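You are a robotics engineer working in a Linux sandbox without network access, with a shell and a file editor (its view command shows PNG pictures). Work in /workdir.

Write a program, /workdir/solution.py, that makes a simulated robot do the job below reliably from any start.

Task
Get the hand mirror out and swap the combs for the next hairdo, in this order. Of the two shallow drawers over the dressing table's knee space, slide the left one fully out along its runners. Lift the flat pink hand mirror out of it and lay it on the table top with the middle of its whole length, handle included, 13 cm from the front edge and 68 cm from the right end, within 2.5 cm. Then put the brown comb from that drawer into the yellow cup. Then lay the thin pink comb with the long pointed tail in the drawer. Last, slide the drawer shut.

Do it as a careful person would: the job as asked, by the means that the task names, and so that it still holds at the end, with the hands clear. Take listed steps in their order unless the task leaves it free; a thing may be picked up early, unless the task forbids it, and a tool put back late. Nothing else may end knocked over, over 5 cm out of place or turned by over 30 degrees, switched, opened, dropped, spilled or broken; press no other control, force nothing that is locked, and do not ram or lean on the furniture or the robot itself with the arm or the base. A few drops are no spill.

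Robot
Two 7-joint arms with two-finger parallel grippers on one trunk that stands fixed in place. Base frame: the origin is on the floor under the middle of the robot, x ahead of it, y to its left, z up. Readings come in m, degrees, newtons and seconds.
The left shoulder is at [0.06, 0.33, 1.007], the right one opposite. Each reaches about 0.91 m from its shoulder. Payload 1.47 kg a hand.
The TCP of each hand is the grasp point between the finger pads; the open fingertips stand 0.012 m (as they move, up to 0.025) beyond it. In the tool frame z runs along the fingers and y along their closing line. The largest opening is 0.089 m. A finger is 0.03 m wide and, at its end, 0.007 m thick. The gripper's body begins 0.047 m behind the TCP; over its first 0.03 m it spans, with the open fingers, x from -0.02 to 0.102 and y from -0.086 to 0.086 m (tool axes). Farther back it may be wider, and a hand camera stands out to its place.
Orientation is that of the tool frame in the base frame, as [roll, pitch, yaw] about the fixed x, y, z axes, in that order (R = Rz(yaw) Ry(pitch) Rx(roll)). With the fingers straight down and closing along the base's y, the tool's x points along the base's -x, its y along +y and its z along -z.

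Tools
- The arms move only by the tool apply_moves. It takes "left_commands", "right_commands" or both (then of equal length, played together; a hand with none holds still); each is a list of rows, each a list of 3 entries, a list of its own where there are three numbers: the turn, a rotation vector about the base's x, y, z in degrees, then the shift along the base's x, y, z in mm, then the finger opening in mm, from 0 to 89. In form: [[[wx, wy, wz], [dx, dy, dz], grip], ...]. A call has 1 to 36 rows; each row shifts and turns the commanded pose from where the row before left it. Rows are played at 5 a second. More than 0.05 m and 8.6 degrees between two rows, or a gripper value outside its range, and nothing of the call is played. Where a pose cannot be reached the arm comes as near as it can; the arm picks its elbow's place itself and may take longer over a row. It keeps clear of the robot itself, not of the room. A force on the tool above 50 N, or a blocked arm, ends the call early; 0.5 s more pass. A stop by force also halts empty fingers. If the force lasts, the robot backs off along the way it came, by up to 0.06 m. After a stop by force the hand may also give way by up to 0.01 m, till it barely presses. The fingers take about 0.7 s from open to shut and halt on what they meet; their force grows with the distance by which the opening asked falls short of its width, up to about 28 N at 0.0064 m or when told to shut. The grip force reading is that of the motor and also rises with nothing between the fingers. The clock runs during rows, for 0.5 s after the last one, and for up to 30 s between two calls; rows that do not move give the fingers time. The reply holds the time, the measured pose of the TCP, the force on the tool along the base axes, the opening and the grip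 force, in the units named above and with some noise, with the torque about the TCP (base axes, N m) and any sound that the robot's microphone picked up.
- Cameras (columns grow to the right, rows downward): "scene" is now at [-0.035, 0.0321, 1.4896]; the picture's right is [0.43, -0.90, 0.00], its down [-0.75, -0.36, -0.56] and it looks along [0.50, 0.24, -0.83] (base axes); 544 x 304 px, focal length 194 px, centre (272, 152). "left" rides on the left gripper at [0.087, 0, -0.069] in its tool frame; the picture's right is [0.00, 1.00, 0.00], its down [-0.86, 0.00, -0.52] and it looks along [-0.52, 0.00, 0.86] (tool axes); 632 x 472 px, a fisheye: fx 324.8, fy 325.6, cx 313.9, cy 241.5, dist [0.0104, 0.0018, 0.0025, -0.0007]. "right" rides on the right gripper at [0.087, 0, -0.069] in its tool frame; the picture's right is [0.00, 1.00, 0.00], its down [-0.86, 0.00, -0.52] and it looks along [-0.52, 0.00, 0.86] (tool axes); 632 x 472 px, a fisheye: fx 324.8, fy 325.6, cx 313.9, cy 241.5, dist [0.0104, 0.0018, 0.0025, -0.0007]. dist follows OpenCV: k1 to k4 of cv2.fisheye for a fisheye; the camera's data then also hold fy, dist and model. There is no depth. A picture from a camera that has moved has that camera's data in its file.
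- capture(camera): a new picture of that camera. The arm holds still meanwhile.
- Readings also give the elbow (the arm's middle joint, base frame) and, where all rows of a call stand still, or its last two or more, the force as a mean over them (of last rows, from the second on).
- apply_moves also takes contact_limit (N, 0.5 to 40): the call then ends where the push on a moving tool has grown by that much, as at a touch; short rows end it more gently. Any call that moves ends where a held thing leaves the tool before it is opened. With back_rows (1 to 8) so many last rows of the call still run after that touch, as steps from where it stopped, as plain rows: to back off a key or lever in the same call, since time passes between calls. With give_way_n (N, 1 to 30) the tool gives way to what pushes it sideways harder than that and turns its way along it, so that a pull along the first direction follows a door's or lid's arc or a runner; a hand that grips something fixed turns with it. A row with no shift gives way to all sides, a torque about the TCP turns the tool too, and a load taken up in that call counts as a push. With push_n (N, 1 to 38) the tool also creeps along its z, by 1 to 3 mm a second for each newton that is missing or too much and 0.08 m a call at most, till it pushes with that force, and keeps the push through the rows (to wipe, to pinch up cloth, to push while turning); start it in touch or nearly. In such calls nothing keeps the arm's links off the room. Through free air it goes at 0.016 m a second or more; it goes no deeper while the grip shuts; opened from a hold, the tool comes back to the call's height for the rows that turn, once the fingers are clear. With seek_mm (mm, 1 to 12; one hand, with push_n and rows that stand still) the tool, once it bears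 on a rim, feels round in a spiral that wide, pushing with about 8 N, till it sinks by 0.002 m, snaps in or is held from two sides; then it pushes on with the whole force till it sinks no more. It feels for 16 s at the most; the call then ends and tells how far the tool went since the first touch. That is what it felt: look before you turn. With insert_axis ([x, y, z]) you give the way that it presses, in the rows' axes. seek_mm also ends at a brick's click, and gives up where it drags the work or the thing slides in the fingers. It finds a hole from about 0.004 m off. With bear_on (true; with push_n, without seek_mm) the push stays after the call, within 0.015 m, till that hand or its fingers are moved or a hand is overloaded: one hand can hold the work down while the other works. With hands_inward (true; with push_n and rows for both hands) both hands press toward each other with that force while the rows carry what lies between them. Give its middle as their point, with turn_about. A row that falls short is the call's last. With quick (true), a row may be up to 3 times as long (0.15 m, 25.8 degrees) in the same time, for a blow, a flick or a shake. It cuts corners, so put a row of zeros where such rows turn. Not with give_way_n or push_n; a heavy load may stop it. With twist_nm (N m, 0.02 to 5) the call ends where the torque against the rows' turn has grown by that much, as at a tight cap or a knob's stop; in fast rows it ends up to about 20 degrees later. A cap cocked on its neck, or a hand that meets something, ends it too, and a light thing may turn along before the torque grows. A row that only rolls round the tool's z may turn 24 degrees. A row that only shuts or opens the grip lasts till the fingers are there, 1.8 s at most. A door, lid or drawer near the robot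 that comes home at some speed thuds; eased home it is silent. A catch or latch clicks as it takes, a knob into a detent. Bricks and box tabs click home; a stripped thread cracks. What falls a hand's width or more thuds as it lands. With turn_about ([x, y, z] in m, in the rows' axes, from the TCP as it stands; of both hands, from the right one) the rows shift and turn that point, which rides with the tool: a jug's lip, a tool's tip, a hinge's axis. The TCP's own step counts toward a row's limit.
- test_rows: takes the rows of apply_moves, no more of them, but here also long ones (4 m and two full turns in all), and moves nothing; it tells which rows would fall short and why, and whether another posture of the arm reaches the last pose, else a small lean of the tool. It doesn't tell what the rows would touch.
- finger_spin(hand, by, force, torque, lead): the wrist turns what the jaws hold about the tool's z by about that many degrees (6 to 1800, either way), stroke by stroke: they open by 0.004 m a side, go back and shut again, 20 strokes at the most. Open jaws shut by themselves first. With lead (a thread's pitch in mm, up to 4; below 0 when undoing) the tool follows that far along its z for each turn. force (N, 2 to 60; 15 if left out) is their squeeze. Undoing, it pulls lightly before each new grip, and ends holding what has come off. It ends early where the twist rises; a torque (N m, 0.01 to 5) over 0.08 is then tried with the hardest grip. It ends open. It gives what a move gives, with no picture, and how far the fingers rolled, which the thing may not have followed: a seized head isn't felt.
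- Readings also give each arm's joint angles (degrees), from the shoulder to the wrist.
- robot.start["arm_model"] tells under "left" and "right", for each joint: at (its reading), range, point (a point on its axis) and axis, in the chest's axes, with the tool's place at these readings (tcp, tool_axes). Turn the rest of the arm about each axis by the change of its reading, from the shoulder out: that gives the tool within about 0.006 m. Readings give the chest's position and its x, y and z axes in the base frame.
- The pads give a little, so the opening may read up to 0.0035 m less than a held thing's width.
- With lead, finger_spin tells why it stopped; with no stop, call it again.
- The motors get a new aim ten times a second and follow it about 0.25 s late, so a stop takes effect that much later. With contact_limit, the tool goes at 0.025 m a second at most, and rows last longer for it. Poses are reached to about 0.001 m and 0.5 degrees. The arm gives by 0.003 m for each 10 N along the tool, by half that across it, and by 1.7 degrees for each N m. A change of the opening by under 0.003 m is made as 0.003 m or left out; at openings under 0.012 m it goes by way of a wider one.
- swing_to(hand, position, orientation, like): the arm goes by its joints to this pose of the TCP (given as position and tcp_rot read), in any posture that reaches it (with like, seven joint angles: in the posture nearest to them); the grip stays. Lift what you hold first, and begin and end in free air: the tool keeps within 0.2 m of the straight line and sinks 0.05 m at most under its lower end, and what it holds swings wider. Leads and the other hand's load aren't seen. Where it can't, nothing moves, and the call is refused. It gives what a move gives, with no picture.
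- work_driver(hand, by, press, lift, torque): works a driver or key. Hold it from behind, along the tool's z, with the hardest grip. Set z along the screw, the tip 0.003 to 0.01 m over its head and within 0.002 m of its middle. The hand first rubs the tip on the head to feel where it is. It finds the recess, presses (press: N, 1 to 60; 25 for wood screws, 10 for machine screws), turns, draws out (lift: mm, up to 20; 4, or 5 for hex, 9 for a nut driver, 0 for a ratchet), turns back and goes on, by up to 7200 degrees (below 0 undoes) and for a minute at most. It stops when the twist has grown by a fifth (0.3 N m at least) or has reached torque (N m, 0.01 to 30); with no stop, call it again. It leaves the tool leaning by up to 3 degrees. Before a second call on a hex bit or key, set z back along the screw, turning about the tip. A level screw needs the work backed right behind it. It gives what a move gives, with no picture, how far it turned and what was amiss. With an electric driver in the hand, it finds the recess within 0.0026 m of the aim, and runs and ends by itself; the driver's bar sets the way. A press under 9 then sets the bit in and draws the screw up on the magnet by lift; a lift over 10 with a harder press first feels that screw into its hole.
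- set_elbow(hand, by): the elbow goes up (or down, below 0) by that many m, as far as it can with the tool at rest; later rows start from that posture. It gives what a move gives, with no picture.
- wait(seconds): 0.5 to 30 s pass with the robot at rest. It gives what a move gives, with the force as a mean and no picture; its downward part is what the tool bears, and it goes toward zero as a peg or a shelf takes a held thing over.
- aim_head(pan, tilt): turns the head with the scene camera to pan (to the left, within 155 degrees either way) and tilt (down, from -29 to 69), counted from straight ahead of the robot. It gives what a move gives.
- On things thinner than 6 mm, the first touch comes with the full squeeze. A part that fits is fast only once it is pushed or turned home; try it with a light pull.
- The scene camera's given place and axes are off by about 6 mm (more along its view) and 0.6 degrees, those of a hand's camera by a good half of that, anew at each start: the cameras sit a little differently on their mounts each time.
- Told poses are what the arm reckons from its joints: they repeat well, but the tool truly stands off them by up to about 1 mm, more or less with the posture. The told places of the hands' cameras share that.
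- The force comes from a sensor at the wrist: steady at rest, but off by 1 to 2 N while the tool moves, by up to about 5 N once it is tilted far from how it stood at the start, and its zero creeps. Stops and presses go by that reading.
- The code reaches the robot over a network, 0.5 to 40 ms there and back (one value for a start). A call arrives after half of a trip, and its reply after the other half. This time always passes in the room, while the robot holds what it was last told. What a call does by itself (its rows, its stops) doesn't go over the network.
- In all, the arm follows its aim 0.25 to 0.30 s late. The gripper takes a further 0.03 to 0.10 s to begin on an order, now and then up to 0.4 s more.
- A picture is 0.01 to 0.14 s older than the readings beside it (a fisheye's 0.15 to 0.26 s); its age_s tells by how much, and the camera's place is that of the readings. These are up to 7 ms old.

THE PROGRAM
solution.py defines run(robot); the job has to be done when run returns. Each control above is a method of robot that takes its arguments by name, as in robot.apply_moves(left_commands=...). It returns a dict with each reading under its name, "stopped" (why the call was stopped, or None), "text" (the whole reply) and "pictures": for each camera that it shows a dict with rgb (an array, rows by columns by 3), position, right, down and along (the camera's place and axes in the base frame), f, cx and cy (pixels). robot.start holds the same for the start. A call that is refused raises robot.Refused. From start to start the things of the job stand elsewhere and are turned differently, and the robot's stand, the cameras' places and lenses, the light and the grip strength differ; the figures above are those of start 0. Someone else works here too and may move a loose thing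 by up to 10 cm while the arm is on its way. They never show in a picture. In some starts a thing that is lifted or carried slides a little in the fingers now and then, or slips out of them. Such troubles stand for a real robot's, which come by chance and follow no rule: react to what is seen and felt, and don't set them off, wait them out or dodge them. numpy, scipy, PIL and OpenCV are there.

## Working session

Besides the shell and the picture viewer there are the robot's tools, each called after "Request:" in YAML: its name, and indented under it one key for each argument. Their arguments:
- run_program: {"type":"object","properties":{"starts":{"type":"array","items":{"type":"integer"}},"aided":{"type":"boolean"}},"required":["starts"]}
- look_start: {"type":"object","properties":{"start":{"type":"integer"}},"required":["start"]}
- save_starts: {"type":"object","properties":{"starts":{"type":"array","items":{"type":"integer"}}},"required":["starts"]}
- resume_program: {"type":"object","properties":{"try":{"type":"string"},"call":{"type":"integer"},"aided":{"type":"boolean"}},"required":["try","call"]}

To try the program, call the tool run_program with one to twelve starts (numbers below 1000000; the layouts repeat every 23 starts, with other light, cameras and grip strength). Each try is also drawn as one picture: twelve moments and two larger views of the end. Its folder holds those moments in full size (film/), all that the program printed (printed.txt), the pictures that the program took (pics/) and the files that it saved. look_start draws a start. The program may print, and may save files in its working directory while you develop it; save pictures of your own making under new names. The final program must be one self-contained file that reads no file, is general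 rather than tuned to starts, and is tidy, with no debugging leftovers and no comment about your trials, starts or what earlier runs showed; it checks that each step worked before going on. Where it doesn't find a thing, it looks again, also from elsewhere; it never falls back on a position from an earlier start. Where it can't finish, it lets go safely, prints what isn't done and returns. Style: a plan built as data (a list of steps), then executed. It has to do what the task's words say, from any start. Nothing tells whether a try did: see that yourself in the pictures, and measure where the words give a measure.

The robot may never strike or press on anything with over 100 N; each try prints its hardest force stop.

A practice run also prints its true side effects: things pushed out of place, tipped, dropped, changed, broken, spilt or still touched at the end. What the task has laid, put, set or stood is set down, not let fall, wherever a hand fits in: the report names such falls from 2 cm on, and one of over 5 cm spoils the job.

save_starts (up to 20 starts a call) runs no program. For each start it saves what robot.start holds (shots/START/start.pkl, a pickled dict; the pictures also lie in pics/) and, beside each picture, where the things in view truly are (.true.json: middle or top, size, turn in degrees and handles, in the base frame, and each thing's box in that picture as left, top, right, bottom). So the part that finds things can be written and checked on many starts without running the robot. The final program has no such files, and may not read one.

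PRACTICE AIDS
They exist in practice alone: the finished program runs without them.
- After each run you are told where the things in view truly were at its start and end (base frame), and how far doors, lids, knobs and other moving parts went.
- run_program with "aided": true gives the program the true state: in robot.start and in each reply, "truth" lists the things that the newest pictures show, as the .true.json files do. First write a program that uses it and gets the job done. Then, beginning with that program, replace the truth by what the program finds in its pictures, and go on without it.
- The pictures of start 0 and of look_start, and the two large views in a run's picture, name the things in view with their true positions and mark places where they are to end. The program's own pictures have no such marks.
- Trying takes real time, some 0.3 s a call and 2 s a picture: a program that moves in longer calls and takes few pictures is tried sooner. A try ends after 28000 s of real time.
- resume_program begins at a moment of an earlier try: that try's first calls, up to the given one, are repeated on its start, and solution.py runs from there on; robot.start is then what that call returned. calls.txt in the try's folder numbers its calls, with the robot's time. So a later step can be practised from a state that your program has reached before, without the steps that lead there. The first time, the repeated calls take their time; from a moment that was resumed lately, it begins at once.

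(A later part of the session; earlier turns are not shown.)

Request:
run_program:
  starts: [1,3,4,5,6,7,8,10,11,12]
  aided: true

```text
start 1: the program ran to its end; ended at 42 s after 22 calls; force stops 0; side effects: hand mirror was dragged, not carried; picture: runs/005_start1/film.png
truly, at the start (base frame, m): left shallow drawer middle [0.764, 0.082, 0.665], slid to 0.0 (shut 0.0, open 0.32); dressing table front strip top [0.73, -0.3, 0.76], turned -90.0 degrees; plastic cup middle [0.749, 0.18, 0.81], turned 10.0 degrees; pink tail comb middle [0.65, 0.062, 0.762], turned -112.0 degrees; tablet power button middle [0.51, 0.423, 0.951], slid to -0.0 (shut 0.0, open 0.001); grey tablet middle [0.455, 0.425, 0.856], turned -40.0 degrees; tray release button middle [0.397, 0.322, 0.74], slid to -0.0 (shut 0.0, open 0.006); grey tablet stand middle [0.452, 0.421, 0.813], turned -40.0 degrees
truly, at the end (base frame, m): left shallow drawer middle [0.444, 0.082, 0.665], slid to 0.3199 (shut 0.0, open 0.32); hand mirror middle [0.387, 0.082, 0.656], turned -90.0 degrees; dressing table front strip top [0.73, -0.3, 0.76], turned -90.0 degrees; comb middle [0.547, 0.115, 0.652], turned -47.0 degrees; plastic cup middle [0.749, 0.18, 0.81], turned 10.0 degrees; pink tail comb middle [0.65, 0.062, 0.762], turned -112.0 degrees; left shallow drawer tray top [0.502, 0.082, 0.65], turned -90.0 degrees; tray release button middle [0.397, 0.322, 0.74], slid to -0.0 (shut 0.0, open 0.006); nail brush middle [0.657, 0.082, 0.667], turned -90.0 degrees; grey tablet middle [0.455, 0.425, 0.856], turned -40.0 degrees; grey tablet stand middle [0.452, 0.421, 0.813], turned -40.0 degrees; high chair tray middle [0.399, 0.478, 0.741], slid to 0.0 (shut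 0.0, open 0.07)
truly, parts that move: left shallow drawer slides from 0 (shut) to 320 (open) mm: 0 at the start, 0 to 320 on the way, 319.9 at the end; tablet power button slides from 0 (shut) to 1 (open) mm: -0 at the start, -0 to -0 on the way, -0 at the end; tray release button slides from 0 (shut) to 6 (open) mm: -0 at the start, -0 to -0 on the way, -0 at the end; spray trigger turns from 0 (shut) to 18 (open) degrees: -0 at the start, -0 to -0 on the way, -0 at the end; high chair tray slides from 0 (shut) to 70 (open) mm: 0 at the start, 0 to 0 on the way, 0 at the end; right shallow drawer slides from 0 (shut) to 320 (open) mm: 0 at the start, 0 to 0 on the way, 0 at the end

start 3: the program ran to its end; ended at 41 s after 22 calls; force stops 0; side effects: hand mirror was dragged, not carried; picture: runs/005_start3/film.png
truly, at the start (base frame, m): left shallow drawer middle [0.764, 0.082, 0.665], slid to 0.0 (shut 0.0, open 0.32); dressing table front strip top [0.73, -0.3, 0.76], turned -90.0 degrees; plastic cup middle [0.704, 0.007, 0.81], turned 145.0 degrees; pink tail comb middle [0.693, 0.198, 0.762], turned -30.0 degrees; tablet power button middle [0.509, 0.423, 0.951], slid to -0.0 (shut 0.0, open 0.001); grey tablet middle [0.455, 0.425, 0.856], turned -39.0 degrees; tray release button middle [0.397, 0.322, 0.74], slid to -0.0 (shut 0.0, open 0.006); grey tablet stand middle [0.452, 0.421, 0.813], turned -39.0 degrees
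truly, at the end (base frame, m): left shallow drawer middle [0.444, 0.082, 0.665], slid to 0.3199 (shut 0.0, open 0.32); hand mirror middle [0.382, 0.082, 0.656], turned -90.0 degrees; dressing table front strip top [0.73, -0.3, 0.76], turned -90.0 degrees; comb middle [0.554, 0.082, 0.652], turned -85.0 degrees; plastic cup middle [0.704, 0.007, 0.81], turned 145.0 degrees; pink tail comb middle [0.693, 0.198, 0.762], turned -30.0 degrees; left shallow drawer tray top [0.502, 0.083, 0.65], turned -90.0 degrees; tray release button middle [0.397, 0.322, 0.74], slid to -0.0 (shut 0.0, open 0.006); nail brush middle [0.644, 0.082, 0.667], turned -90.0 degrees; grey tablet middle [0.455, 0.425, 0.856], turned -39.0 degrees; grey tablet stand middle [0.452, 0.421, 0.813], turned -39.0 degrees; high chair tray middle [0.399, 0.478, 0.741], slid to 0.0 (shut 0.0, open 0.07)
truly, parts that move: left shallow drawer slides from 0 (shut) to 320 (open) mm: 0 at the start, 0 to 320 on the way, 319.9 at the end; tablet power button slides from 0 (shut) to 1 (open) mm: -0 at the start, -0 to -0 on the way, -0 at the end; tray release button slides from 0 (shut) to 6 (open) mm: -0 at the start, -0 to -0 on the way, -0 at the end; spray trigger turns from 0 (shut) to 18 (open) degrees: -0 at the start, -0 to -0 on the way, -0 at the end; high chair tray slides from 0 (shut) to 70 (open) mm: 0 at the start, 0 to 0 on the way, 0 at the end; right shallow drawer slides from 0 (shut) to 320 (open) mm: 0 at the start, 0 to 0 on the way, 0 at the end

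start 4: the program ran to its end; ended at 41 s after 22 calls; force stops 0; side effects: hand mirror was dragged, not carried; picture: runs/005_start4/film.png
truly, at the start (base frame, m): left shallow drawer middle [0.764, 0.132, 0.665], slid to 0.0 (shut 0.0, open 0.32); dressing table front strip top [0.73, -0.25, 0.76], turned -90.0 degrees; plastic cup middle [0.664, 0.056, 0.81], turned -49.0 degrees; pink tail comb middle [0.673, 0.224, 0.762], turned 66.0 degrees; tablet power button middle [0.51, 0.473, 0.951], slid to -0.0 (shut 0.0, open 0.001); grey tablet middle [0.455, 0.475, 0.856], turned -40.0 degrees; tray release button middle [0.397, 0.372, 0.74], slid to -0.0 (shut 0.0, open 0.006); grey tablet stand middle [0.452, 0.471, 0.813], turned -40.0 degrees
truly, at the end (base frame, m): left shallow drawer middle [0.444, 0.132, 0.665], slid to 0.3198 (shut 0.0, open 0.32); hand mirror middle [0.369, 0.133, 0.656], turned -90.0 degrees; dressing table front strip top [0.73, -0.25, 0.76], turned -90.0 degrees; comb middle [0.479, 0.132, 0.652], turned -85.0 degrees; plastic cup middle [0.664, 0.056, 0.81], turned -49.0 degrees; pink tail comb middle [0.673, 0.224, 0.762], turned 66.0 degrees; left shallow drawer tray top [0.502, 0.132, 0.65], turned -90.0 degrees; nail brush middle [0.569, 0.132, 0.667], turned -90.0 degrees; tray release button middle [0.397, 0.372, 0.74], slid to -0.0 (shut 0.0, open 0.006); grey tablet middle [0.455, 0.475, 0.856], turned -40.0 degrees; grey tablet stand middle [0.452, 0.471, 0.813], turned -40.0 degrees; high chair tray middle [0.399, 0.528, 0.741], slid to 0.0 (shut 0.0, open 0.07)
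truly, parts that move: left shallow drawer slides from 0 (shut) to 320 (open) mm: 0 at the start, 0 to 320 on the way, 319.8 at the end; tablet power button slides from 0 (shut) to 1 (open) mm: -0 at the start, -0 to -0 on the way, -0 at the end; tray release button slides from 0 (shut) to 6 (open) mm: -0 at the start, -0 to -0 on the way, -0 at the end; spray trigger turns from 0 (shut) to 18 (open) degrees: -0 at the start, -0 to -0 on the way, -0 at the end; high chair tray slides from 0 (shut) to 70 (open) mm: 0 at the start, 0 to 0 on the way, 0 at the end; right shallow drawer slides from 0 (shut) to 320 (open) mm: 0 at the start, 0 to 0 on the way, 0 at the end

start 5: the program ran to its end; ended at 42 s after 22 calls; force stops 0; side effects: hand mirror was dragged, not carried; picture: runs/005_start5/film.png
truly, at the start (base frame, m): left shallow drawer middle [0.764, 0.132, 0.665], slid to 0.0 (shut 0.0, open 0.32); dressing table front strip top [0.73, -0.25, 0.76], turned -90.0 degrees; plastic cup middle [0.636, 0.088, 0.81], turned 11.0 degrees; pink tail comb middle [0.706, 0.155, 0.762], turned -87.0 degrees; tablet power button middle [0.51, 0.473, 0.951], slid to -0.0 (shut 0.0, open 0.001); grey tablet middle [0.455, 0.475, 0.856], turned -40.0 degrees; grey tablet stand middle [0.452, 0.471, 0.813], turned -40.0 degrees; tray release button middle [0.397, 0.372, 0.74], slid to -0.0 (shut 0.0, open 0.006)
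truly, at the end (base frame, m): left shallow drawer middle [0.444, 0.132, 0.665], slid to 0.3197 (shut 0.0, open 0.32); hand mirror middle [0.425, 0.13, 0.656], turned -90.0 degrees; dressing table front strip top [0.73, -0.25, 0.76], turned -90.0 degrees; comb middle [0.553, 0.132, 0.652], turned -85.0 degrees; plastic cup middle [0.636, 0.088, 0.81], turned 11.0 degrees; pink tail comb middle [0.706, 0.155, 0.762], turned -87.0 degrees; left shallow drawer tray top [0.502, 0.132, 0.65], turned -90.0 degrees; tray release button middle [0.397, 0.372, 0.74], slid to -0.0 (shut 0.0, open 0.006); nail brush middle [0.643, 0.132, 0.667], turned -90.0 degrees; grey tablet middle [0.455, 0.475, 0.856], turned -40.0 degrees; grey tablet stand middle [0.452, 0.471, 0.813], turned -40.0 degrees; high chair tray middle [0.399, 0.528, 0.741], slid to 0.0 (shut 0.0, open 0.07)
truly, parts that move: left shallow drawer slides from 0 (shut) to 320 (open) mm: 0 at the start, 0 to 320 on the way, 319.7 at the end; tablet power button slides from 0 (shut) to 1 (open) mm: -0 at the start, -0 to -0 on the way, -0 at the end; tray release button slides from 0 (shut) to 6 (open) mm: -0 at the start, -0 to -0 on the way, -0 at the end; spray trigger turns from 0 (shut) to 18 (open) degrees: -0 at the start, -0 to -0 on the way, -0 at the end; high chair tray slides from 0 (shut) to 70 (open) mm: 0 at the start, 0 to 0 on the way, 0 at the end; right shallow drawer slides from 0 (shut) to 320 (open) mm: 0 at the start, 0 to 0 on the way, 0 at the end

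start 6: the program ran to its end; ended at 41 s after 22 calls; force stops 0; side effects: hand mirror was dragged, not carried; picture: runs/005_start6/film.png
truly, at the start (base frame, m): left shallow drawer middle [0.764, 0.082, 0.665], slid to 0.0 (shut 0.0, open 0.32); dressing table front strip top [0.73, -0.3, 0.76], turned -90.0 degrees; plastic cup middle [0.696, -0.031, 0.81], turned 174.0 degrees; pink tail comb middle [0.717, 0.222, 0.762], turned -117.0 degrees; tablet power button middle [0.509, 0.423, 0.951], slid to -0.0 (shut 0.0, open 0.001); grey tablet middle [0.455, 0.425, 0.856], turned -39.0 degrees; tray release button middle [0.397, 0.322, 0.74], slid to -0.0 (shut 0.0, open 0.006); grey tablet stand middle [0.452, 0.421, 0.813], turned -39.0 degrees
truly, at the end (base frame, m): left shallow drawer middle [0.444, 0.082, 0.665], slid to 0.32 (shut 0.0, open 0.32); hand mirror middle [0.38, 0.089, 0.656], turned -90.0 degrees; dressing table front strip top [0.73, -0.3, 0.76], turned -90.0 degrees; comb middle [0.56, 0.082, 0.652], turned -85.0 degrees; plastic cup middle [0.696, -0.031, 0.81], turned 174.0 degrees; pink tail comb middle [0.717, 0.222, 0.762], turned -117.0 degrees; left shallow drawer tray top [0.502, 0.083, 0.65], turned -90.0 degrees; tray release button middle [0.397, 0.322, 0.74], slid to -0.0 (shut 0.0, open 0.006); nail brush middle [0.65, 0.082, 0.667], turned -90.0 degrees; grey tablet middle [0.455, 0.425, 0.856], turned -39.0 degrees; grey tablet stand middle [0.452, 0.421, 0.813], turned -39.0 degrees; high chair tray middle [0.399, 0.478, 0.741], slid to 0.0 (shut 0.0, open 0.07)
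truly, parts that move: left shallow drawer slides from 0 (shut) to 320 (open) mm: 0 at the start, 0 to 320 on the way, 320 at the end; tablet power button slides from 0 (shut) to 1 (open) mm: -0 at the start, -0 to -0 on the way, -0 at the end; tray release button slides from 0 (shut) to 6 (open) mm: -0 at the start, -0 to -0 on the way, -0 at the end; spray trigger turns from 0 (shut) to 18 (open) degrees: -0 at the start, -0 to -0 on the way, -0 at the end; high chair tray slides from 0 (shut) to 70 (open) mm: 0 at the start, 0 to 0 on the way, 0 at the end; right shallow drawer slides from 0 (shut) to 320 (open) mm: 0 at the start, 0 to 0 on the way, 0 at the end

start 7: the program ran to its end; ended at 40 s after 22 calls; force stops 0; side effects: hand mirror was dragged, not carried; picture: runs/005_start7/film.png
truly, at the start (base frame, m): left shallow drawer middle [0.764, 0.132, 0.665], slid to 0.0 (shut 0.0, open 0.32); dressing table front strip top [0.73, -0.25, 0.76], turned -90.0 degrees; plastic cup middle [0.646, 0.12, 0.81], turned -140.0 degrees; pink tail comb middle [0.714, 0.205, 0.762], turned -90.0 degrees; tablet power button middle [0.51, 0.473, 0.951], slid to -0.0 (shut 0.0, open 0.001); grey tablet middle [0.455, 0.475, 0.856], turned -40.0 degrees; tray release button middle [0.397, 0.372, 0.74], slid to -0.0 (shut 0.0, open 0.006); grey tablet stand middle [0.452, 0.471, 0.813], turned -40.0 degrees
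truly, at the end (base frame, m): left shallow drawer middle [0.444, 0.132, 0.665], slid to 0.32 (shut 0.0, open 0.32); hand mirror middle [0.44, 0.133, 0.656], turned -90.0 degrees; dressing table front strip top [0.73, -0.25, 0.76], turned -90.0 degrees; comb middle [0.552, 0.099, 0.652], turned 83.0 degrees; plastic cup middle [0.646, 0.12, 0.81], turned -140.0 degrees; pink tail comb middle [0.714, 0.205, 0.762], turned -90.0 degrees; left shallow drawer tray top [0.502, 0.132, 0.65], turned -90.0 degrees; tray release button middle [0.397, 0.372, 0.74], slid to -0.0 (shut 0.0, open 0.006); nail brush middle [0.64, 0.132, 0.667], turned -90.0 degrees; grey tablet middle [0.455, 0.475, 0.856], turned -40.0 degrees; grey tablet stand middle [0.452, 0.471, 0.813], turned -40.0 degrees; high chair tray middle [0.399, 0.528, 0.741], slid to 0.0 (shut 0.0, open 0.07)
truly, parts that move: left shallow drawer slides from 0 (shut) to 320 (open) mm: 0 at the start, 0 to 320 on the way, 320 at the end; tablet power button slides from 0 (shut) to 1 (open) mm: -0 at the start, -0 to -0 on the way, -0 at the end; tray release button slides from 0 (shut) to 6 (open) mm: -0 at the start, -0 to -0 on the way, -0 at the end; spray trigger turns from 0 (shut) to 18 (open) degrees: -0 at the start, -0 to -0 on the way, -0 at the end; high chair tray slides from 0 (shut) to 70 (open) mm: 0 at the start, 0 to 0 on the way, 0 at the end; right shallow drawer slides from 0 (shut) to 320 (open) mm: 0 at the start, 0 to 0 on the way, 0 at the end

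start 8: the program ran to its end; ended at 43 s after 22 calls; force stops 0; side effects: hand mirror was dragged, not carried; picture: runs/005_start8/film.png
truly, at the start (base frame, m): left shallow drawer middle [0.764, 0.132, 0.665], slid to 0.0 (shut 0.0, open 0.32); dressing table front strip top [0.73, -0.25, 0.76], turned -90.0 degrees; plastic cup middle [0.768, 0.043, 0.81], turned -20.0 degrees; pink tail comb middle [0.679, 0.291, 0.762], turned 169.0 degrees; tablet power button middle [0.509, 0.473, 0.951], slid to -0.0 (shut 0.0, open 0.001); grey tablet middle [0.455, 0.475, 0.856], turned -39.0 degrees
truly, at the end (base frame, m): left shallow drawer middle [0.444, 0.132, 0.665], slid to 0.32 (shut 0.0, open 0.32); hand mirror middle [0.377, 0.133, 0.656], turned -90.0 degrees; dressing table front strip top [0.73, -0.25, 0.76], turned -90.0 degrees; comb middle [0.487, 0.132, 0.652], turned -85.0 degrees; plastic cup middle [0.768, 0.043, 0.81], turned -20.0 degrees; pink tail comb middle [0.679, 0.291, 0.762], turned 169.0 degrees; left shallow drawer tray top [0.502, 0.132, 0.65], turned -90.0 degrees; nail brush middle [0.577, 0.132, 0.667], turned -90.0 degrees; tray release button middle [0.397, 0.372, 0.74], slid to -0.0 (shut 0.0, open 0.006); grey tablet middle [0.455, 0.475, 0.856], turned -39.0 degrees; grey tablet stand middle [0.452, 0.471, 0.813], turned -39.0 degrees; high chair tray middle [0.399, 0.528, 0.741], slid to 0.0 (shut 0.0, open 0.07)
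truly, parts that move: left shallow drawer slides from 0 (shut) to 320 (open) mm: 0 at the start, 0 to 320 on the way, 320 at the end; tablet power button slides from 0 (shut) to 1 (open) mm: -0 at the start, -0 to -0 on the way, -0 at the end; spray trigger turns from 0 (shut) to 18 (open) degrees: -0 at the start, -0 to -0 on the way, -0 at the end; tray release button slides from 0 (shut) to 6 (open) mm: -0 at the start, -0 to -0 on the way, -0 at the end; high chair tray slides from 0 (shut) to 70 (open) mm: 0 at the start, 0 to 0 on the way, 0 at the end; right shallow drawer slides from 0 (shut) to 320 (open) mm: 0 at the start, 0 to 0 on the way, 0 at the end

start 10: the program ran to its end; ended at 41 s after 22 calls; force stops 0; side effects: hand mirror was dragged, not carried; picture: runs/005_start10/film.png
truly, at the start (base frame, m): left shallow drawer middle [0.814, 0.082, 0.665], slid to 0.0 (shut 0.0, open 0.32); dressing table front strip top [0.78, -0.3, 0.76], turned -90.0 degrees; plastic cup middle [0.75, 0.007, 0.81], turned -3.0 degrees; pink tail comb middle [0.724, 0.235, 0.762], turned 45.0 degrees; tablet power button middle [0.56, 0.423, 0.951], slid to -0.0 (shut 0.0, open 0.001); grey tablet middle [0.505, 0.425, 0.856], turned -40.0 degrees
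truly, at the end (base frame, m): left shallow drawer middle [0.494, 0.082, 0.665], slid to 0.32 (shut 0.0, open 0.32); hand mirror middle [0.433, 0.089, 0.656], turned -90.0 degrees; dressing table front strip top [0.78, -0.3, 0.76], turned -90.0 degrees; comb middle [0.633, 0.051, 0.652], turned 86.0 degrees; plastic cup middle [0.75, 0.007, 0.81], turned -3.0 degrees; pink tail comb middle [0.724, 0.235, 0.762], turned 45.0 degrees; left shallow drawer tray top [0.552, 0.082, 0.65], turned -90.0 degrees; tray release button middle [0.447, 0.322, 0.74], slid to -0.0 (shut 0.0, open 0.006); nail brush middle [0.69, 0.082, 0.667], turned -90.0 degrees; grey tablet middle [0.505, 0.425, 0.856], turned -40.0 degrees; grey tablet stand middle [0.502, 0.421, 0.813], turned -40.0 degrees; high chair tray middle [0.449, 0.478, 0.741], slid to 0.0 (shut 0.0, open 0.07)
truly, parts that move: left shallow drawer slides from 0 (shut) to 320 (open) mm: 0 at the start, 0 to 320 on the way, 320 at the end; tablet power button slides from 0 (shut) to 1 (open) mm: -0 at the start, -0 to -0 on the way, -0 at the end; tray release button slides from 0 (shut) to 6 (open) mm: -0 at the start, -0 to -0 on the way, -0 at the end; spray trigger turns from 0 (shut) to 18 (open) degrees: -0 at the start, -0 to -0 on the way, -0 at the end; high chair tray slides from 0 (shut) to 70 (open) mm: 0 at the start, 0 to 0 on the way, 0 at the end; right shallow drawer slides from 0 (shut) to 320 (open) mm: 0 at the start, 0 to 0 on the way, 0 at the end

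start 11: the program ran to its end; ended at 43 s after 22 calls; force stops 0; side effects: hand mirror was dragged, not carried; picture: runs/005_start11/film.png
truly, at the start (base frame, m): left shallow drawer middle [0.814, 0.082, 0.665], slid to 0.0 (shut 0.0, open 0.32); dressing table front strip top [0.78, -0.3, 0.76], turned -90.0 degrees; plastic cup middle [0.832, 0.124, 0.81], turned -33.0 degrees; pink tail comb middle [0.763, 0.222, 0.762], turned -178.0 degrees; tablet power button middle [0.56, 0.423, 0.951], slid to -0.0 (shut 0.0, open 0.001); grey tablet middle [0.505, 0.425, 0.856], turned -40.0 degrees; tray release button middle [0.447, 0.322, 0.74], slid to -0.0 (shut 0.0, open 0.006); grey tablet stand middle [0.502, 0.421, 0.813], turned -40.0 degrees
truly, at the end (base frame, m): left shallow drawer middle [0.494, 0.082, 0.665], slid to 0.3196 (shut 0.0, open 0.32); hand mirror middle [0.494, 0.079, 0.656], turned -90.0 degrees; dressing table front strip top [0.78, -0.3, 0.76], turned -90.0 degrees; comb middle [0.611, 0.082, 0.652], turned -85.0 degrees; plastic cup middle [0.832, 0.124, 0.81], turned -33.0 degrees; pink tail comb middle [0.763, 0.222, 0.762], turned -178.0 degrees; left shallow drawer tray top [0.552, 0.082, 0.65], turned -90.0 degrees; tray release button middle [0.447, 0.322, 0.74], slid to -0.0 (shut 0.0, open 0.006); nail brush middle [0.701, 0.082, 0.667], turned -90.0 degrees; grey tablet middle [0.505, 0.425, 0.856], turned -40.0 degrees; grey tablet stand middle [0.502, 0.421, 0.813], turned -40.0 degrees; high chair tray middle [0.449, 0.478, 0.741], slid to 0.0 (shut 0.0, open 0.07)
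truly, parts that move: left shallow drawer slides from 0 (shut) to 320 (open) mm: 0 at the start, 0 to 320 on the way, 319.6 at the end; tablet power button slides from 0 (shut) to 1 (open) mm: -0 at the start, -0 to -0 on the way, -0 at the end; tray release button slides from 0 (shut) to 6 (open) mm: -0 at the start, -0 to -0 on the way, -0 at the end; spray trigger turns from 0 (shut) to 18 (open) degrees: -0 at the start, -0 to -0 on the way, -0 at the end; high chair tray slides from 0 (shut) to 70 (open) mm: 0 at the start, 0 to 0 on the way, 0 at the end; right shallow drawer slides from 0 (shut) to 320 (open) mm: 0 at the start, 0 to 0 on the way, 0 at the end

start 12: the program ran to its end; ended at 42 s after 22 calls; force stops 0; side effects: hand mirror was dragged, not carried; picture: runs/005_start12/film.png
truly, at the start (base frame, m): left shallow drawer middle [0.814, 0.082, 0.665], slid to 0.0 (shut 0.0, open 0.32); dressing table front strip top [0.78, -0.3, 0.76], turned -90.0 degrees; plastic cup middle [0.702, 0.061, 0.81], turned -106.0 degrees; pink tail comb middle [0.824, 0.147, 0.762], turned 78.0 degrees; tablet power button middle [0.56, 0.423, 0.951], slid to -0.0 (shut 0.0, open 0.001); grey tablet middle [0.505, 0.425, 0.856], turned -40.0 degrees
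truly, at the end (base frame, m): left shallow drawer middle [0.494, 0.082, 0.665], slid to 0.32 (shut 0.0, open 0.32); hand mirror middle [0.462, 0.081, 0.656], turned -90.0 degrees; dressing table front strip top [0.78, -0.3, 0.76], turned -90.0 degrees; comb middle [0.613, 0.082, 0.652], turned -85.0 degrees; plastic cup middle [0.702, 0.061, 0.81], turned -106.0 degrees; pink tail comb middle [0.824, 0.147, 0.762], turned 78.0 degrees; left shallow drawer tray top [0.552, 0.082, 0.65], turned -90.0 degrees; tray release button middle [0.447, 0.322, 0.74], slid to -0.0 (shut 0.0, open 0.006); nail brush middle [0.703, 0.082, 0.667], turned -90.0 degrees; grey tablet middle [0.505, 0.425, 0.856], turned -40.0 degrees; grey tablet stand middle [0.502, 0.421, 0.813], turned -40.0 degrees; high chair tray middle [0.449, 0.478, 0.741], slid to 0.0 (shut 0.0, open 0.07)
truly, parts that move: left shallow drawer slides from 0 (shut) to 320 (open) mm: 0 at the start, 0 to 320 on the way, 320 at the end; tablet power button slides from 0 (shut) to 1 (open) mm: -0 at the start, -0 to -0 on the way, -0 at the end; spray trigger turns from 0 (shut) to 18 (open) degrees: -0 at the start, -0 to -0 on the way, -0 at the end; tray release button slides from 0 (shut) to 6 (open) mm: -0 at the start, -0 to -0 on the way, -0 at the end; high chair tray slides from 0 (shut) to 70 (open) mm: 0 at the start, 0 to 0 on the way, 0 at the end; right shallow drawer slides from 0 (shut) to 320 (open) mm: 0 at the start, 0 to 0 on the way, 0 at the end
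```

Request:
run_program:
  starts: [13,14,15,16,17,18,19,21,22]
  aided: true

```text
start 13: the program ran to its end; ended at 41 s after 22 calls; force stops 0; side effects: hand mirror was dragged, not carried; picture: runs/006_start13/film.png
truly, at the start (base frame, m): left shallow drawer middle [0.764, 0.082, 0.665], slid to 0.0 (shut 0.0, open 0.32); dressing table front strip top [0.73, -0.3, 0.76], turned -90.0 degrees; plastic cup middle [0.722, -0.003, 0.81], turned -122.0 degrees; pink tail comb middle [0.697, 0.121, 0.762], turned -32.0 degrees; tablet power button middle [0.51, 0.423, 0.951], slid to -0.0 (shut 0.0, open 0.001); grey tablet middle [0.455, 0.425, 0.856], turned -40.0 degrees; grey tablet stand middle [0.452, 0.421, 0.813], turned -40.0 degrees; tray release button middle [0.397, 0.322, 0.74], slid to -0.0 (shut 0.0, open 0.006); high chair tray middle [0.399, 0.478, 0.741], slid to 0.0 (shut 0.0, open 0.07)
truly, at the end (base frame, m): left shallow drawer middle [0.444, 0.082, 0.665], slid to 0.3198 (shut 0.0, open 0.32); hand mirror middle [0.392, 0.089, 0.656], turned -90.0 degrees; dressing table front strip top [0.73, -0.3, 0.76], turned -90.0 degrees; comb middle [0.535, 0.116, 0.652], turned -69.0 degrees; plastic cup middle [0.722, -0.003, 0.81], turned -122.0 degrees; pink tail comb middle [0.697, 0.121, 0.762], turned -32.0 degrees; left shallow drawer tray top [0.502, 0.082, 0.65], turned -90.0 degrees; tray release button middle [0.397, 0.322, 0.74], slid to -0.0 (shut 0.0, open 0.006); nail brush middle [0.623, 0.082, 0.667], turned -90.0 degrees; grey tablet middle [0.455, 0.425, 0.856], turned -40.0 degrees; grey tablet stand middle [0.452, 0.421, 0.813], turned -40.0 degrees; high chair tray middle [0.399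, 0.478, 0.741], slid to 0.0 (shut 0.0, open 0.07)
truly, parts that move: left shallow drawer slides from 0 (shut) to 320 (open) mm: 0 at the start, 0 to 320 on the way, 319.8 at the end; tablet power button slides from 0 (shut) to 1 (open) mm: -0 at the start, -0 to -0 on the way, -0 at the end; tray release button slides from 0 (shut) to 6 (open) mm: -0 at the start, -0 to -0 on the way, -0 at the end; high chair tray slides from 0 (shut) to 70 (open) mm: 0 at the start, 0 to 0 on the way, 0 at the end; spray trigger turns from 0 (shut) to 18 (open) degrees: -0 at the start, -0 to -0 on the way, -0 at the end; right shallow drawer slides from 0 (shut) to 320 (open) mm: 0 at the start, 0 to 0 on the way, 0 at the end

start 14: the program ran to its end; ended at 42 s after 22 calls; force stops 0; side effects: hand mirror was dragged, not carried; picture: runs/006_start14/film.png
truly, at the start (base frame, m): left shallow drawer middle [0.814, 0.082, 0.665], slid to 0.0 (shut 0.0, open 0.32); dressing table front strip top [0.78, -0.3, 0.76], turned -90.0 degrees; plastic cup middle [0.703, 0.055, 0.81], turned -93.0 degrees; pink tail comb middle [0.752, 0.214, 0.762], turned -31.0 degrees; tablet power button middle [0.56, 0.423, 0.951], slid to -0.0 (shut 0.0, open 0.001); grey tablet middle [0.505, 0.425, 0.856], turned -40.0 degrees; tray release button middle [0.447, 0.322, 0.74], slid to -0.0 (shut 0.0, open 0.006); grey tablet stand middle [0.502, 0.421, 0.813], turned -40.0 degrees; high chair tray middle [0.449, 0.478, 0.741], slid to 0.0 (shut 0.0, open 0.07)
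truly, at the end (base frame, m): left shallow drawer middle [0.494, 0.082, 0.665], slid to 0.32 (shut 0.0, open 0.32); hand mirror middle [0.456, 0.089, 0.656], turned -90.0 degrees; dressing table front strip top [0.78, -0.3, 0.76], turned -90.0 degrees; comb middle [0.606, 0.097, 0.652], turned 69.0 degrees; plastic cup middle [0.703, 0.055, 0.81], turned -93.0 degrees; pink tail comb middle [0.752, 0.214, 0.762], turned -31.0 degrees; left shallow drawer tray top [0.552, 0.082, 0.65], turned -90.0 degrees; tray release button middle [0.447, 0.322, 0.74], slid to -0.0 (shut 0.0, open 0.006); nail brush middle [0.702, 0.082, 0.667], turned -90.0 degrees; grey tablet middle [0.505, 0.425, 0.856], turned -40.0 degrees; grey tablet stand middle [0.502, 0.421, 0.813], turned -40.0 degrees; high chair tray middle [0.449, 0.478, 0.741], slid to 0.0 (shut 0.0, open 0.07)
truly, parts that move: left shallow drawer slides from 0 (shut) to 320 (open) mm: 0 at the start, 0 to 320 on the way, 320 at the end; tablet power button slides from 0 (shut) to 1 (open) mm: -0 at the start, -0 to -0 on the way, -0 at the end; tray release button slides from 0 (shut) to 6 (open) mm: -0 at the start, -0 to -0 on the way, -0 at the end; high chair tray slides from 0 (shut) to 70 (open) mm: 0 at the start, 0 to 0 on the way, 0 at the end; spray trigger turns from 0 (shut) to 18 (open) degrees: -0 at the start, -0 to -0 on the way, -0 at the end; right shallow drawer slides from 0 (shut) to 320 (open) mm: 0 at the start, 0 to 0 on the way, 0 at the end

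start 15: the program ran to its end; ended at 42 s after 22 calls; force stops 0; side effects: hand mirror was dragged, not carried; picture: runs/006_start15/film.png
truly, at the start (base frame, m): left shallow drawer middle [0.814, 0.082, 0.665], slid to 0.0 (shut 0.0, open 0.32); dressing table front strip top [0.78, -0.3, 0.76], turned -90.0 degrees; plastic cup middle [0.692, -0.021, 0.81], turned -132.0 degrees; pink tail comb middle [0.779, 0.237, 0.762], turned 140.0 degrees; tablet power button middle [0.56, 0.423, 0.951], slid to -0.0 (shut 0.0, open 0.001); grey tablet middle [0.505, 0.425, 0.856], turned -40.0 degrees; tray release button middle [0.447, 0.322, 0.74], slid to -0.0 (shut 0.0, open 0.006); grey tablet stand middle [0.502, 0.421, 0.813], turned -40.0 degrees; high chair tray middle [0.449, 0.478, 0.741], slid to 0.0 (shut 0.0, open 0.07)
truly, at the end (base frame, m): left shallow drawer middle [0.494, 0.082, 0.665], slid to 0.3199 (shut 0.0, open 0.32); hand mirror middle [0.449, 0.076, 0.656], turned -90.0 degrees; dressing table front strip top [0.78, -0.3, 0.76], turned -90.0 degrees; comb middle [0.589, 0.082, 0.652], turned -85.0 degrees; plastic cup middle [0.692, -0.021, 0.81], turned -132.0 degrees; pink tail comb middle [0.779, 0.237, 0.762], turned 140.0 degrees; left shallow drawer tray top [0.552, 0.082, 0.65], turned -90.0 degrees; tray release button middle [0.447, 0.322, 0.74], slid to -0.0 (shut 0.0, open 0.006); nail brush middle [0.679, 0.082, 0.667], turned -90.0 degrees; grey tablet middle [0.505, 0.425, 0.856], turned -40.0 degrees; grey tablet stand middle [0.502, 0.421, 0.813], turned -40.0 degrees; high chair tray middle [0.449, 0.478, 0.741], slid to 0.0 (shut 0.0, open 0.07)
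truly, parts that move: left shallow drawer slides from 0 (shut) to 320 (open) mm: 0 at the start, 0 to 320 on the way, 319.9 at the end; tablet power button slides from 0 (shut) to 1 (open) mm: -0 at the start, -0 to -0 on the way, -0 at the end; tray release button slides from 0 (shut) to 6 (open) mm: -0 at the start, -0 to -0 on the way, -0 at the end; high chair tray slides from 0 (shut) to 70 (open) mm: 0 at the start, 0 to 0 on the way, 0 at the end; spray trigger turns from 0 (shut) to 18 (open) degrees: -0 at the start, -0 to -0 on the way, -0 at the end; right shallow drawer slides from 0 (shut) to 320 (open) mm: 0 at the start, 0 to 0 on the way, 0 at the end

start 16: the program ran to its end; ended at 38 s after 22 calls; force stops 0; side effects: hand mirror was dragged, not carried; picture: runs/006_start16/film.png
truly, at the start (base frame, m): left shallow drawer middle [0.764, 0.082, 0.665], slid to 0.0 (shut 0.0, open 0.32); dressing table front strip top [0.73, -0.3, 0.76], turned -90.0 degrees; plastic cup middle [0.652, -0.017, 0.81], turned -29.0 degrees; pink tail comb middle [0.707, 0.141, 0.762], turned -49.0 degrees; tablet power button middle [0.51, 0.423, 0.951], slid to -0.0 (shut 0.0, open 0.001); grey tablet middle [0.455, 0.425, 0.856], turned -40.0 degrees; tray release button middle [0.397, 0.322, 0.74], slid to -0.0 (shut 0.0, open 0.006); grey tablet stand middle [0.452, 0.421, 0.813], turned -40.0 degrees
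truly, at the end (base frame, m): left shallow drawer middle [0.444, 0.082, 0.665], slid to 0.32 (shut 0.0, open 0.32); hand mirror middle [0.409, 0.079, 0.656], turned -90.0 degrees; dressing table front strip top [0.73, -0.3, 0.76], turned -90.0 degrees; comb middle [0.548, 0.082, 0.652], turned -85.0 degrees; plastic cup middle [0.652, -0.017, 0.81], turned -29.0 degrees; pink tail comb middle [0.707, 0.141, 0.762], turned -49.0 degrees; left shallow drawer tray top [0.502, 0.082, 0.65], turned -90.0 degrees; tray release button middle [0.397, 0.322, 0.74], slid to -0.0 (shut 0.0, open 0.006); nail brush middle [0.638, 0.082, 0.667], turned -90.0 degrees; grey tablet middle [0.455, 0.425, 0.856], turned -40.0 degrees; grey tablet stand middle [0.452, 0.421, 0.813], turned -40.0 degrees; high chair tray middle [0.399, 0.478, 0.741], slid to 0.0 (shut 0.0, open 0.07)
truly, parts that move: left shallow drawer slides from 0 (shut) to 320 (open) mm: 0 at the start, 0 to 320 on the way, 320 at the end; tablet power button slides from 0 (shut) to 1 (open) mm: -0 at the start, -0 to -0 on the way, -0 at the end; tray release button slides from 0 (shut) to 6 (open) mm: -0 at the start, -0 to -0 on the way, -0 at the end; spray trigger turns from 0 (shut) to 18 (open) degrees: -0 at the start, -0 to -0 on the way, -0 at the end; high chair tray slides from 0 (shut) to 70 (open) mm: 0 at the start, 0 to 0 on the way, 0 at the end; right shallow drawer slides from 0 (shut) to 320 (open) mm: 0 at the start, 0 to 0 on the way, 0 at the end

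start 17: the program ran to its end; ended at 41 s after 22 calls; force stops 0; side effects: hand mirror was dragged, not carried; picture: runs/006_start17/film.png
truly, at the start (base frame, m): left shallow drawer middle [0.764, 0.132, 0.665], slid to 0.0 (shut 0.0, open 0.32); dressing table front strip top [0.73, -0.25, 0.76], turned -90.0 degrees; plastic cup middle [0.793, 0.185, 0.81], turned 98.0 degrees; pink tail comb middle [0.657, 0.239, 0.762], turned -63.0 degrees; tablet power button middle [0.509, 0.473, 0.951], slid to -0.0 (shut 0.0, open 0.001); grey tablet middle [0.455, 0.475, 0.856], turned -39.0 degrees; tray release button middle [0.397, 0.372, 0.74], slid to -0.0 (shut 0.0, open 0.006); grey tablet stand middle [0.452, 0.471, 0.813], turned -39.0 degrees
truly, at the end (base frame, m): left shallow drawer middle [0.444, 0.132, 0.665], slid to 0.32 (shut 0.0, open 0.32); hand mirror middle [0.397, 0.133, 0.656], turned -90.0 degrees; dressing table front strip top [0.73, -0.25, 0.76], turned -90.0 degrees; comb middle [0.541, 0.132, 0.652], turned -85.0 degrees; plastic cup middle [0.793, 0.185, 0.81], turned 98.0 degrees; pink tail comb middle [0.657, 0.239, 0.762], turned -63.0 degrees; left shallow drawer tray top [0.502, 0.132, 0.65], turned -90.0 degrees; tray release button middle [0.397, 0.372, 0.74], slid to -0.0 (shut 0.0, open 0.006); nail brush middle [0.631, 0.132, 0.667], turned -90.0 degrees; grey tablet middle [0.455, 0.475, 0.856], turned -39.0 degrees; grey tablet stand middle [0.452, 0.471, 0.813], turned -39.0 degrees; high chair tray middle [0.399, 0.528, 0.741], slid to 0.0 (shut 0.0, open 0.07)
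truly, parts that move: left shallow drawer slides from 0 (shut) to 320 (open) mm: 0 at the start, 0 to 320 on the way, 320 at the end; tablet power button slides from 0 (shut) to 1 (open) mm: -0 at the start, -0 to -0 on the way, -0 at the end; tray release button slides from 0 (shut) to 6 (open) mm: -0 at the start, -0 to -0 on the way, -0 at the end; spray trigger turns from 0 (shut) to 18 (open) degrees: -0 at the start, -0 to -0 on the way, -0 at the end; high chair tray slides from 0 (shut) to 70 (open) mm: 0 at the start, 0 to 0 on the way, 0 at the end; right shallow drawer slides from 0 (shut) to 320 (open) mm: 0 at the start, 0 to 0 on the way, 0 at the end

start 18: the program ran to its end; ended at 43 s after 22 calls; force stops 0; side effects: hand mirror was dragged, not carried; picture: runs/006_start18/film.png
truly, at the start (base frame, m): left shallow drawer middle [0.814, 0.082, 0.665], slid to 0.0 (shut 0.0, open 0.32); dressing table front strip top [0.78, -0.3, 0.76], turned -90.0 degrees; plastic cup middle [0.782, 0.122, 0.81], turned 112.0 degrees; pink tail comb middle [0.848, 0.18, 0.762], turned 90.0 degrees; tablet power button middle [0.559, 0.423, 0.951], slid to -0.0 (shut 0.0, open 0.001); grey tablet middle [0.505, 0.425, 0.856], turned -39.0 degrees; tray release button middle [0.447, 0.322, 0.74], slid to -0.0 (shut 0.0, open 0.006); grey tablet stand middle [0.502, 0.421, 0.813], turned -39.0 degrees; high chair tray middle [0.449, 0.478, 0.741], slid to 0.0 (shut 0.0, open 0.07)
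truly, at the end (base frame, m): left shallow drawer middle [0.494, 0.082, 0.665], slid to 0.32 (shut 0.0, open 0.32); hand mirror middle [0.436, 0.084, 0.656], turned -90.0 degrees; dressing table front strip top [0.78, -0.3, 0.76], turned -90.0 degrees; comb middle [0.592, 0.06, 0.652], turned 79.0 degrees; plastic cup middle [0.782, 0.122, 0.81], turned 112.0 degrees; pink tail comb middle [0.848, 0.18, 0.762], turned 90.0 degrees; left shallow drawer tray top [0.552, 0.083, 0.65], turned -90.0 degrees; tray release button middle [0.447, 0.322, 0.74], slid to -0.0 (shut 0.0, open 0.006); nail brush middle [0.712, 0.082, 0.667], turned -90.0 degrees; grey tablet middle [0.505, 0.425, 0.856], turned -39.0 degrees; grey tablet stand middle [0.502, 0.421, 0.813], turned -39.0 degrees; high chair tray middle [0.449, 0.478, 0.741], slid to 0.0 (shut 0.0, open 0.07)
truly, parts that move: left shallow drawer slides from 0 (shut) to 320 (open) mm: 0 at the start, 0 to 320 on the way, 320 at the end; tablet power button slides from 0 (shut) to 1 (open) mm: -0 at the start, -0 to -0 on the way, -0 at the end; tray release button slides from 0 (shut) to 6 (open) mm: -0 at the start, -0 to -0 on the way, -0 at the end; high chair tray slides from 0 (shut) to 70 (open) mm: 0 at the start, 0 to 0 on the way, 0 at the end; spray trigger turns from 0 (shut) to 18 (open) degrees: -0 at the start, -0 to -0 on the way, -0 at the end; right shallow drawer slides from 0 (shut) to 320 (open) mm: 0 at the start, 0 to 0 on the way, 0 at the end

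start 19: the program ran to its end; ended at 43 s after 22 calls; force stops 0; side effects: hand mirror was dragged, not carried; picture: runs/006_start19/film.png
truly, at the start (base frame, m): left shallow drawer middle [0.764, 0.132, 0.665], slid to 0.0 (shut 0.0, open 0.32); dressing table front strip top [0.73, -0.25, 0.76], turned -90.0 degrees; plastic cup middle [0.753, 0.165, 0.81], turned -89.0 degrees; pink tail comb middle [0.647, 0.197, 0.762], turned -95.0 degrees; tablet power button middle [0.51, 0.473, 0.951], slid to -0.0 (shut 0.0, open 0.001); grey tablet middle [0.455, 0.475, 0.856], turned -40.0 degrees; tray release button middle [0.397, 0.372, 0.74], slid to -0.0 (shut 0.0, open 0.006); grey tablet stand middle [0.452, 0.471, 0.813], turned -40.0 degrees
truly, at the end (base frame, m): left shallow drawer middle [0.444, 0.132, 0.665], slid to 0.32 (shut 0.0, open 0.32); hand mirror middle [0.442, 0.137, 0.656], turned -90.0 degrees; dressing table front strip top [0.73, -0.25, 0.76], turned -90.0 degrees; comb middle [0.602, 0.118, 0.652], turned 85.0 degrees; plastic cup middle [0.753, 0.165, 0.81], turned -89.0 degrees; pink tail comb middle [0.647, 0.197, 0.762], turned -95.0 degrees; left shallow drawer tray top [0.502, 0.132, 0.65], turned -90.0 degrees; tray release button middle [0.397, 0.372, 0.74], slid to -0.0 (shut 0.0, open 0.006); nail brush middle [0.675, 0.132, 0.667], turned -90.0 degrees; grey tablet middle [0.455, 0.475, 0.856], turned -40.0 degrees; grey tablet stand middle [0.452, 0.471, 0.813], turned -40.0 degrees; high chair tray middle [0.399, 0.528, 0.741], slid to 0.0 (shut 0.0, open 0.07)
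truly, parts that move: left shallow drawer slides from 0 (shut) to 320 (open) mm: 0 at the start, 0 to 320 on the way, 320 at the end; tablet power button slides from 0 (shut) to 1 (open) mm: -0 at the start, -0 to -0 on the way, -0 at the end; tray release button slides from 0 (shut) to 6 (open) mm: -0 at the start, -0 to -0 on the way, -0 at the end; spray trigger turns from 0 (shut) to 18 (open) degrees: -0 at the start, -0 to -0 on the way, -0 at the end; high chair tray slides from 0 (shut) to 70 (open) mm: 0 at the start, 0 to 0 on the way, 0 at the end; right shallow drawer slides from 0 (shut) to 320 (open) mm: 0 at the start, 0 to 0 on the way, 0 at the end

start 21: the program ran to its end; ended at 41 s after 22 calls; force stops 0; side effects: hand mirror was dragged, not carried; picture: runs/006_start21/film.png
truly, at the start (base frame, m): left shallow drawer middle [0.764, 0.082, 0.665], slid to 0.0 (shut 0.0, open 0.32); dressing table front strip top [0.73, -0.3, 0.76], turned -90.0 degrees; plastic cup middle [0.695, 0.125, 0.81], turned -66.0 degrees; pink tail comb middle [0.696, 0.222, 0.762], turned 17.0 degrees; tablet power button middle [0.509, 0.423, 0.951], slid to -0.0 (shut 0.0, open 0.001); grey tablet middle [0.455, 0.425, 0.856], turned -39.0 degrees; tray release button middle [0.397, 0.322, 0.74], slid to -0.0 (shut 0.0, open 0.006)
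truly, at the end (base frame, m): left shallow drawer middle [0.444, 0.082, 0.665], slid to 0.32 (shut 0.0, open 0.32); hand mirror middle [0.418, 0.079, 0.656], turned -90.0 degrees; dressing table front strip top [0.73, -0.3, 0.76], turned -90.0 degrees; comb middle [0.568, 0.071, 0.652], turned -92.0 degrees; plastic cup middle [0.695, 0.125, 0.81], turned -66.0 degrees; pink tail comb middle [0.696, 0.222, 0.762], turned 17.0 degrees; left shallow drawer tray top [0.502, 0.083, 0.65], turned -90.0 degrees; tray release button middle [0.397, 0.322, 0.74], slid to -0.0 (shut 0.0, open 0.006); nail brush middle [0.657, 0.082, 0.667], turned -90.0 degrees; grey tablet middle [0.455, 0.425, 0.856], turned -39.0 degrees; grey tablet stand middle [0.452, 0.421, 0.813], turned -39.0 degrees; high chair tray middle [0.399, 0.478, 0.741], slid to 0.0 (shut 0.0, open 0.07)
truly, parts that move: left shallow drawer slides from 0 (shut) to 320 (open) mm: 0 at the start, 0 to 320 on the way, 320 at the end; tablet power button slides from 0 (shut) to 1 (open) mm: -0 at the start, -0 to -0 on the way, -0 at the end; tray release button slides from 0 (shut) to 6 (open) mm: -0 at the start, -0 to -0 on the way, -0 at the end; spray trigger turns from 0 (shut) to 18 (open) degrees: -0 at the start, -0 to -0 on the way, -0 at the end; high chair tray slides from 0 (shut) to 70 (open) mm: 0 at the start, 0 to 0 on the way, 0 at the end; right shallow drawer slides from 0 (shut) to 320 (open) mm: 0 at the start, 0 to 0 on the way, 0 at the end

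start 22: the program ran to its end; ended at 42 s after 22 calls; force stops 0; side effects: hand mirror was dragged, not carried; picture: runs/006_start22/film.png
truly, at the start (base frame, m): left shallow drawer middle [0.764, 0.082, 0.665], slid to 0.0 (shut 0.0, open 0.32); dressing table front strip top [0.73, -0.3, 0.76], turned -90.0 degrees; plastic cup middle [0.684, 0.041, 0.81], turned 5.0 degrees; pink tail comb middle [0.708, 0.256, 0.762], turned -92.0 degrees; tablet power button middle [0.51, 0.423, 0.951], slid to -0.0 (shut 0.0, open 0.001); grey tablet middle [0.455, 0.425, 0.856], turned -40.0 degrees; tray release button middle [0.397, 0.322, 0.74], slid to -0.0 (shut 0.0, open 0.006); grey tablet stand middle [0.452, 0.421, 0.813], turned -40.0 degrees
truly, at the end (base frame, m): left shallow drawer middle [0.444, 0.082, 0.665], slid to 0.32 (shut 0.0, open 0.32); hand mirror middle [0.435, 0.083, 0.656], turned -90.0 degrees; dressing table front strip top [0.73, -0.3, 0.76], turned -90.0 degrees; comb middle [0.545, 0.082, 0.652], turned -85.0 degrees; plastic cup middle [0.684, 0.041, 0.81], turned 5.0 degrees; pink tail comb middle [0.708, 0.256, 0.762], turned -92.0 degrees; left shallow drawer tray top [0.502, 0.082, 0.65], turned -90.0 degrees; tray release button middle [0.397, 0.322, 0.74], slid to -0.0 (shut 0.0, open 0.006); nail brush middle [0.635, 0.082, 0.667], turned -90.0 degrees; grey tablet middle [0.455, 0.425, 0.856], turned -40.0 degrees; grey tablet stand middle [0.452, 0.421, 0.813], turned -40.0 degrees; high chair tray middle [0.399, 0.478, 0.741], slid to 0.0 (shut 0.0, open 0.07)
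truly, parts that move: left shallow drawer slides from 0 (shut) to 320 (open) mm: 0 at the start, 0 to 320 on the way, 320 at the end; tablet power button slides from 0 (shut) to 1 (open) mm: -0 at the start, -0 to -0 on the way, -0 at the end; tray release button slides from 0 (shut) to 6 (open) mm: -0 at the start, -0 to -0 on the way, -0 at the end; spray trigger turns from 0 (shut) to 18 (open) degrees: -0 at the start, -0 to -0 on the way, -0 at the end; high chair tray slides from 0 (shut) to 70 (open) mm: 0 at the start, 0 to 0 on the way, 0 at the end; right shallow drawer slides from 0 (shut) to 320 (open) mm: 0 at the start, 0 to 0 on the way, 0 at the end
```

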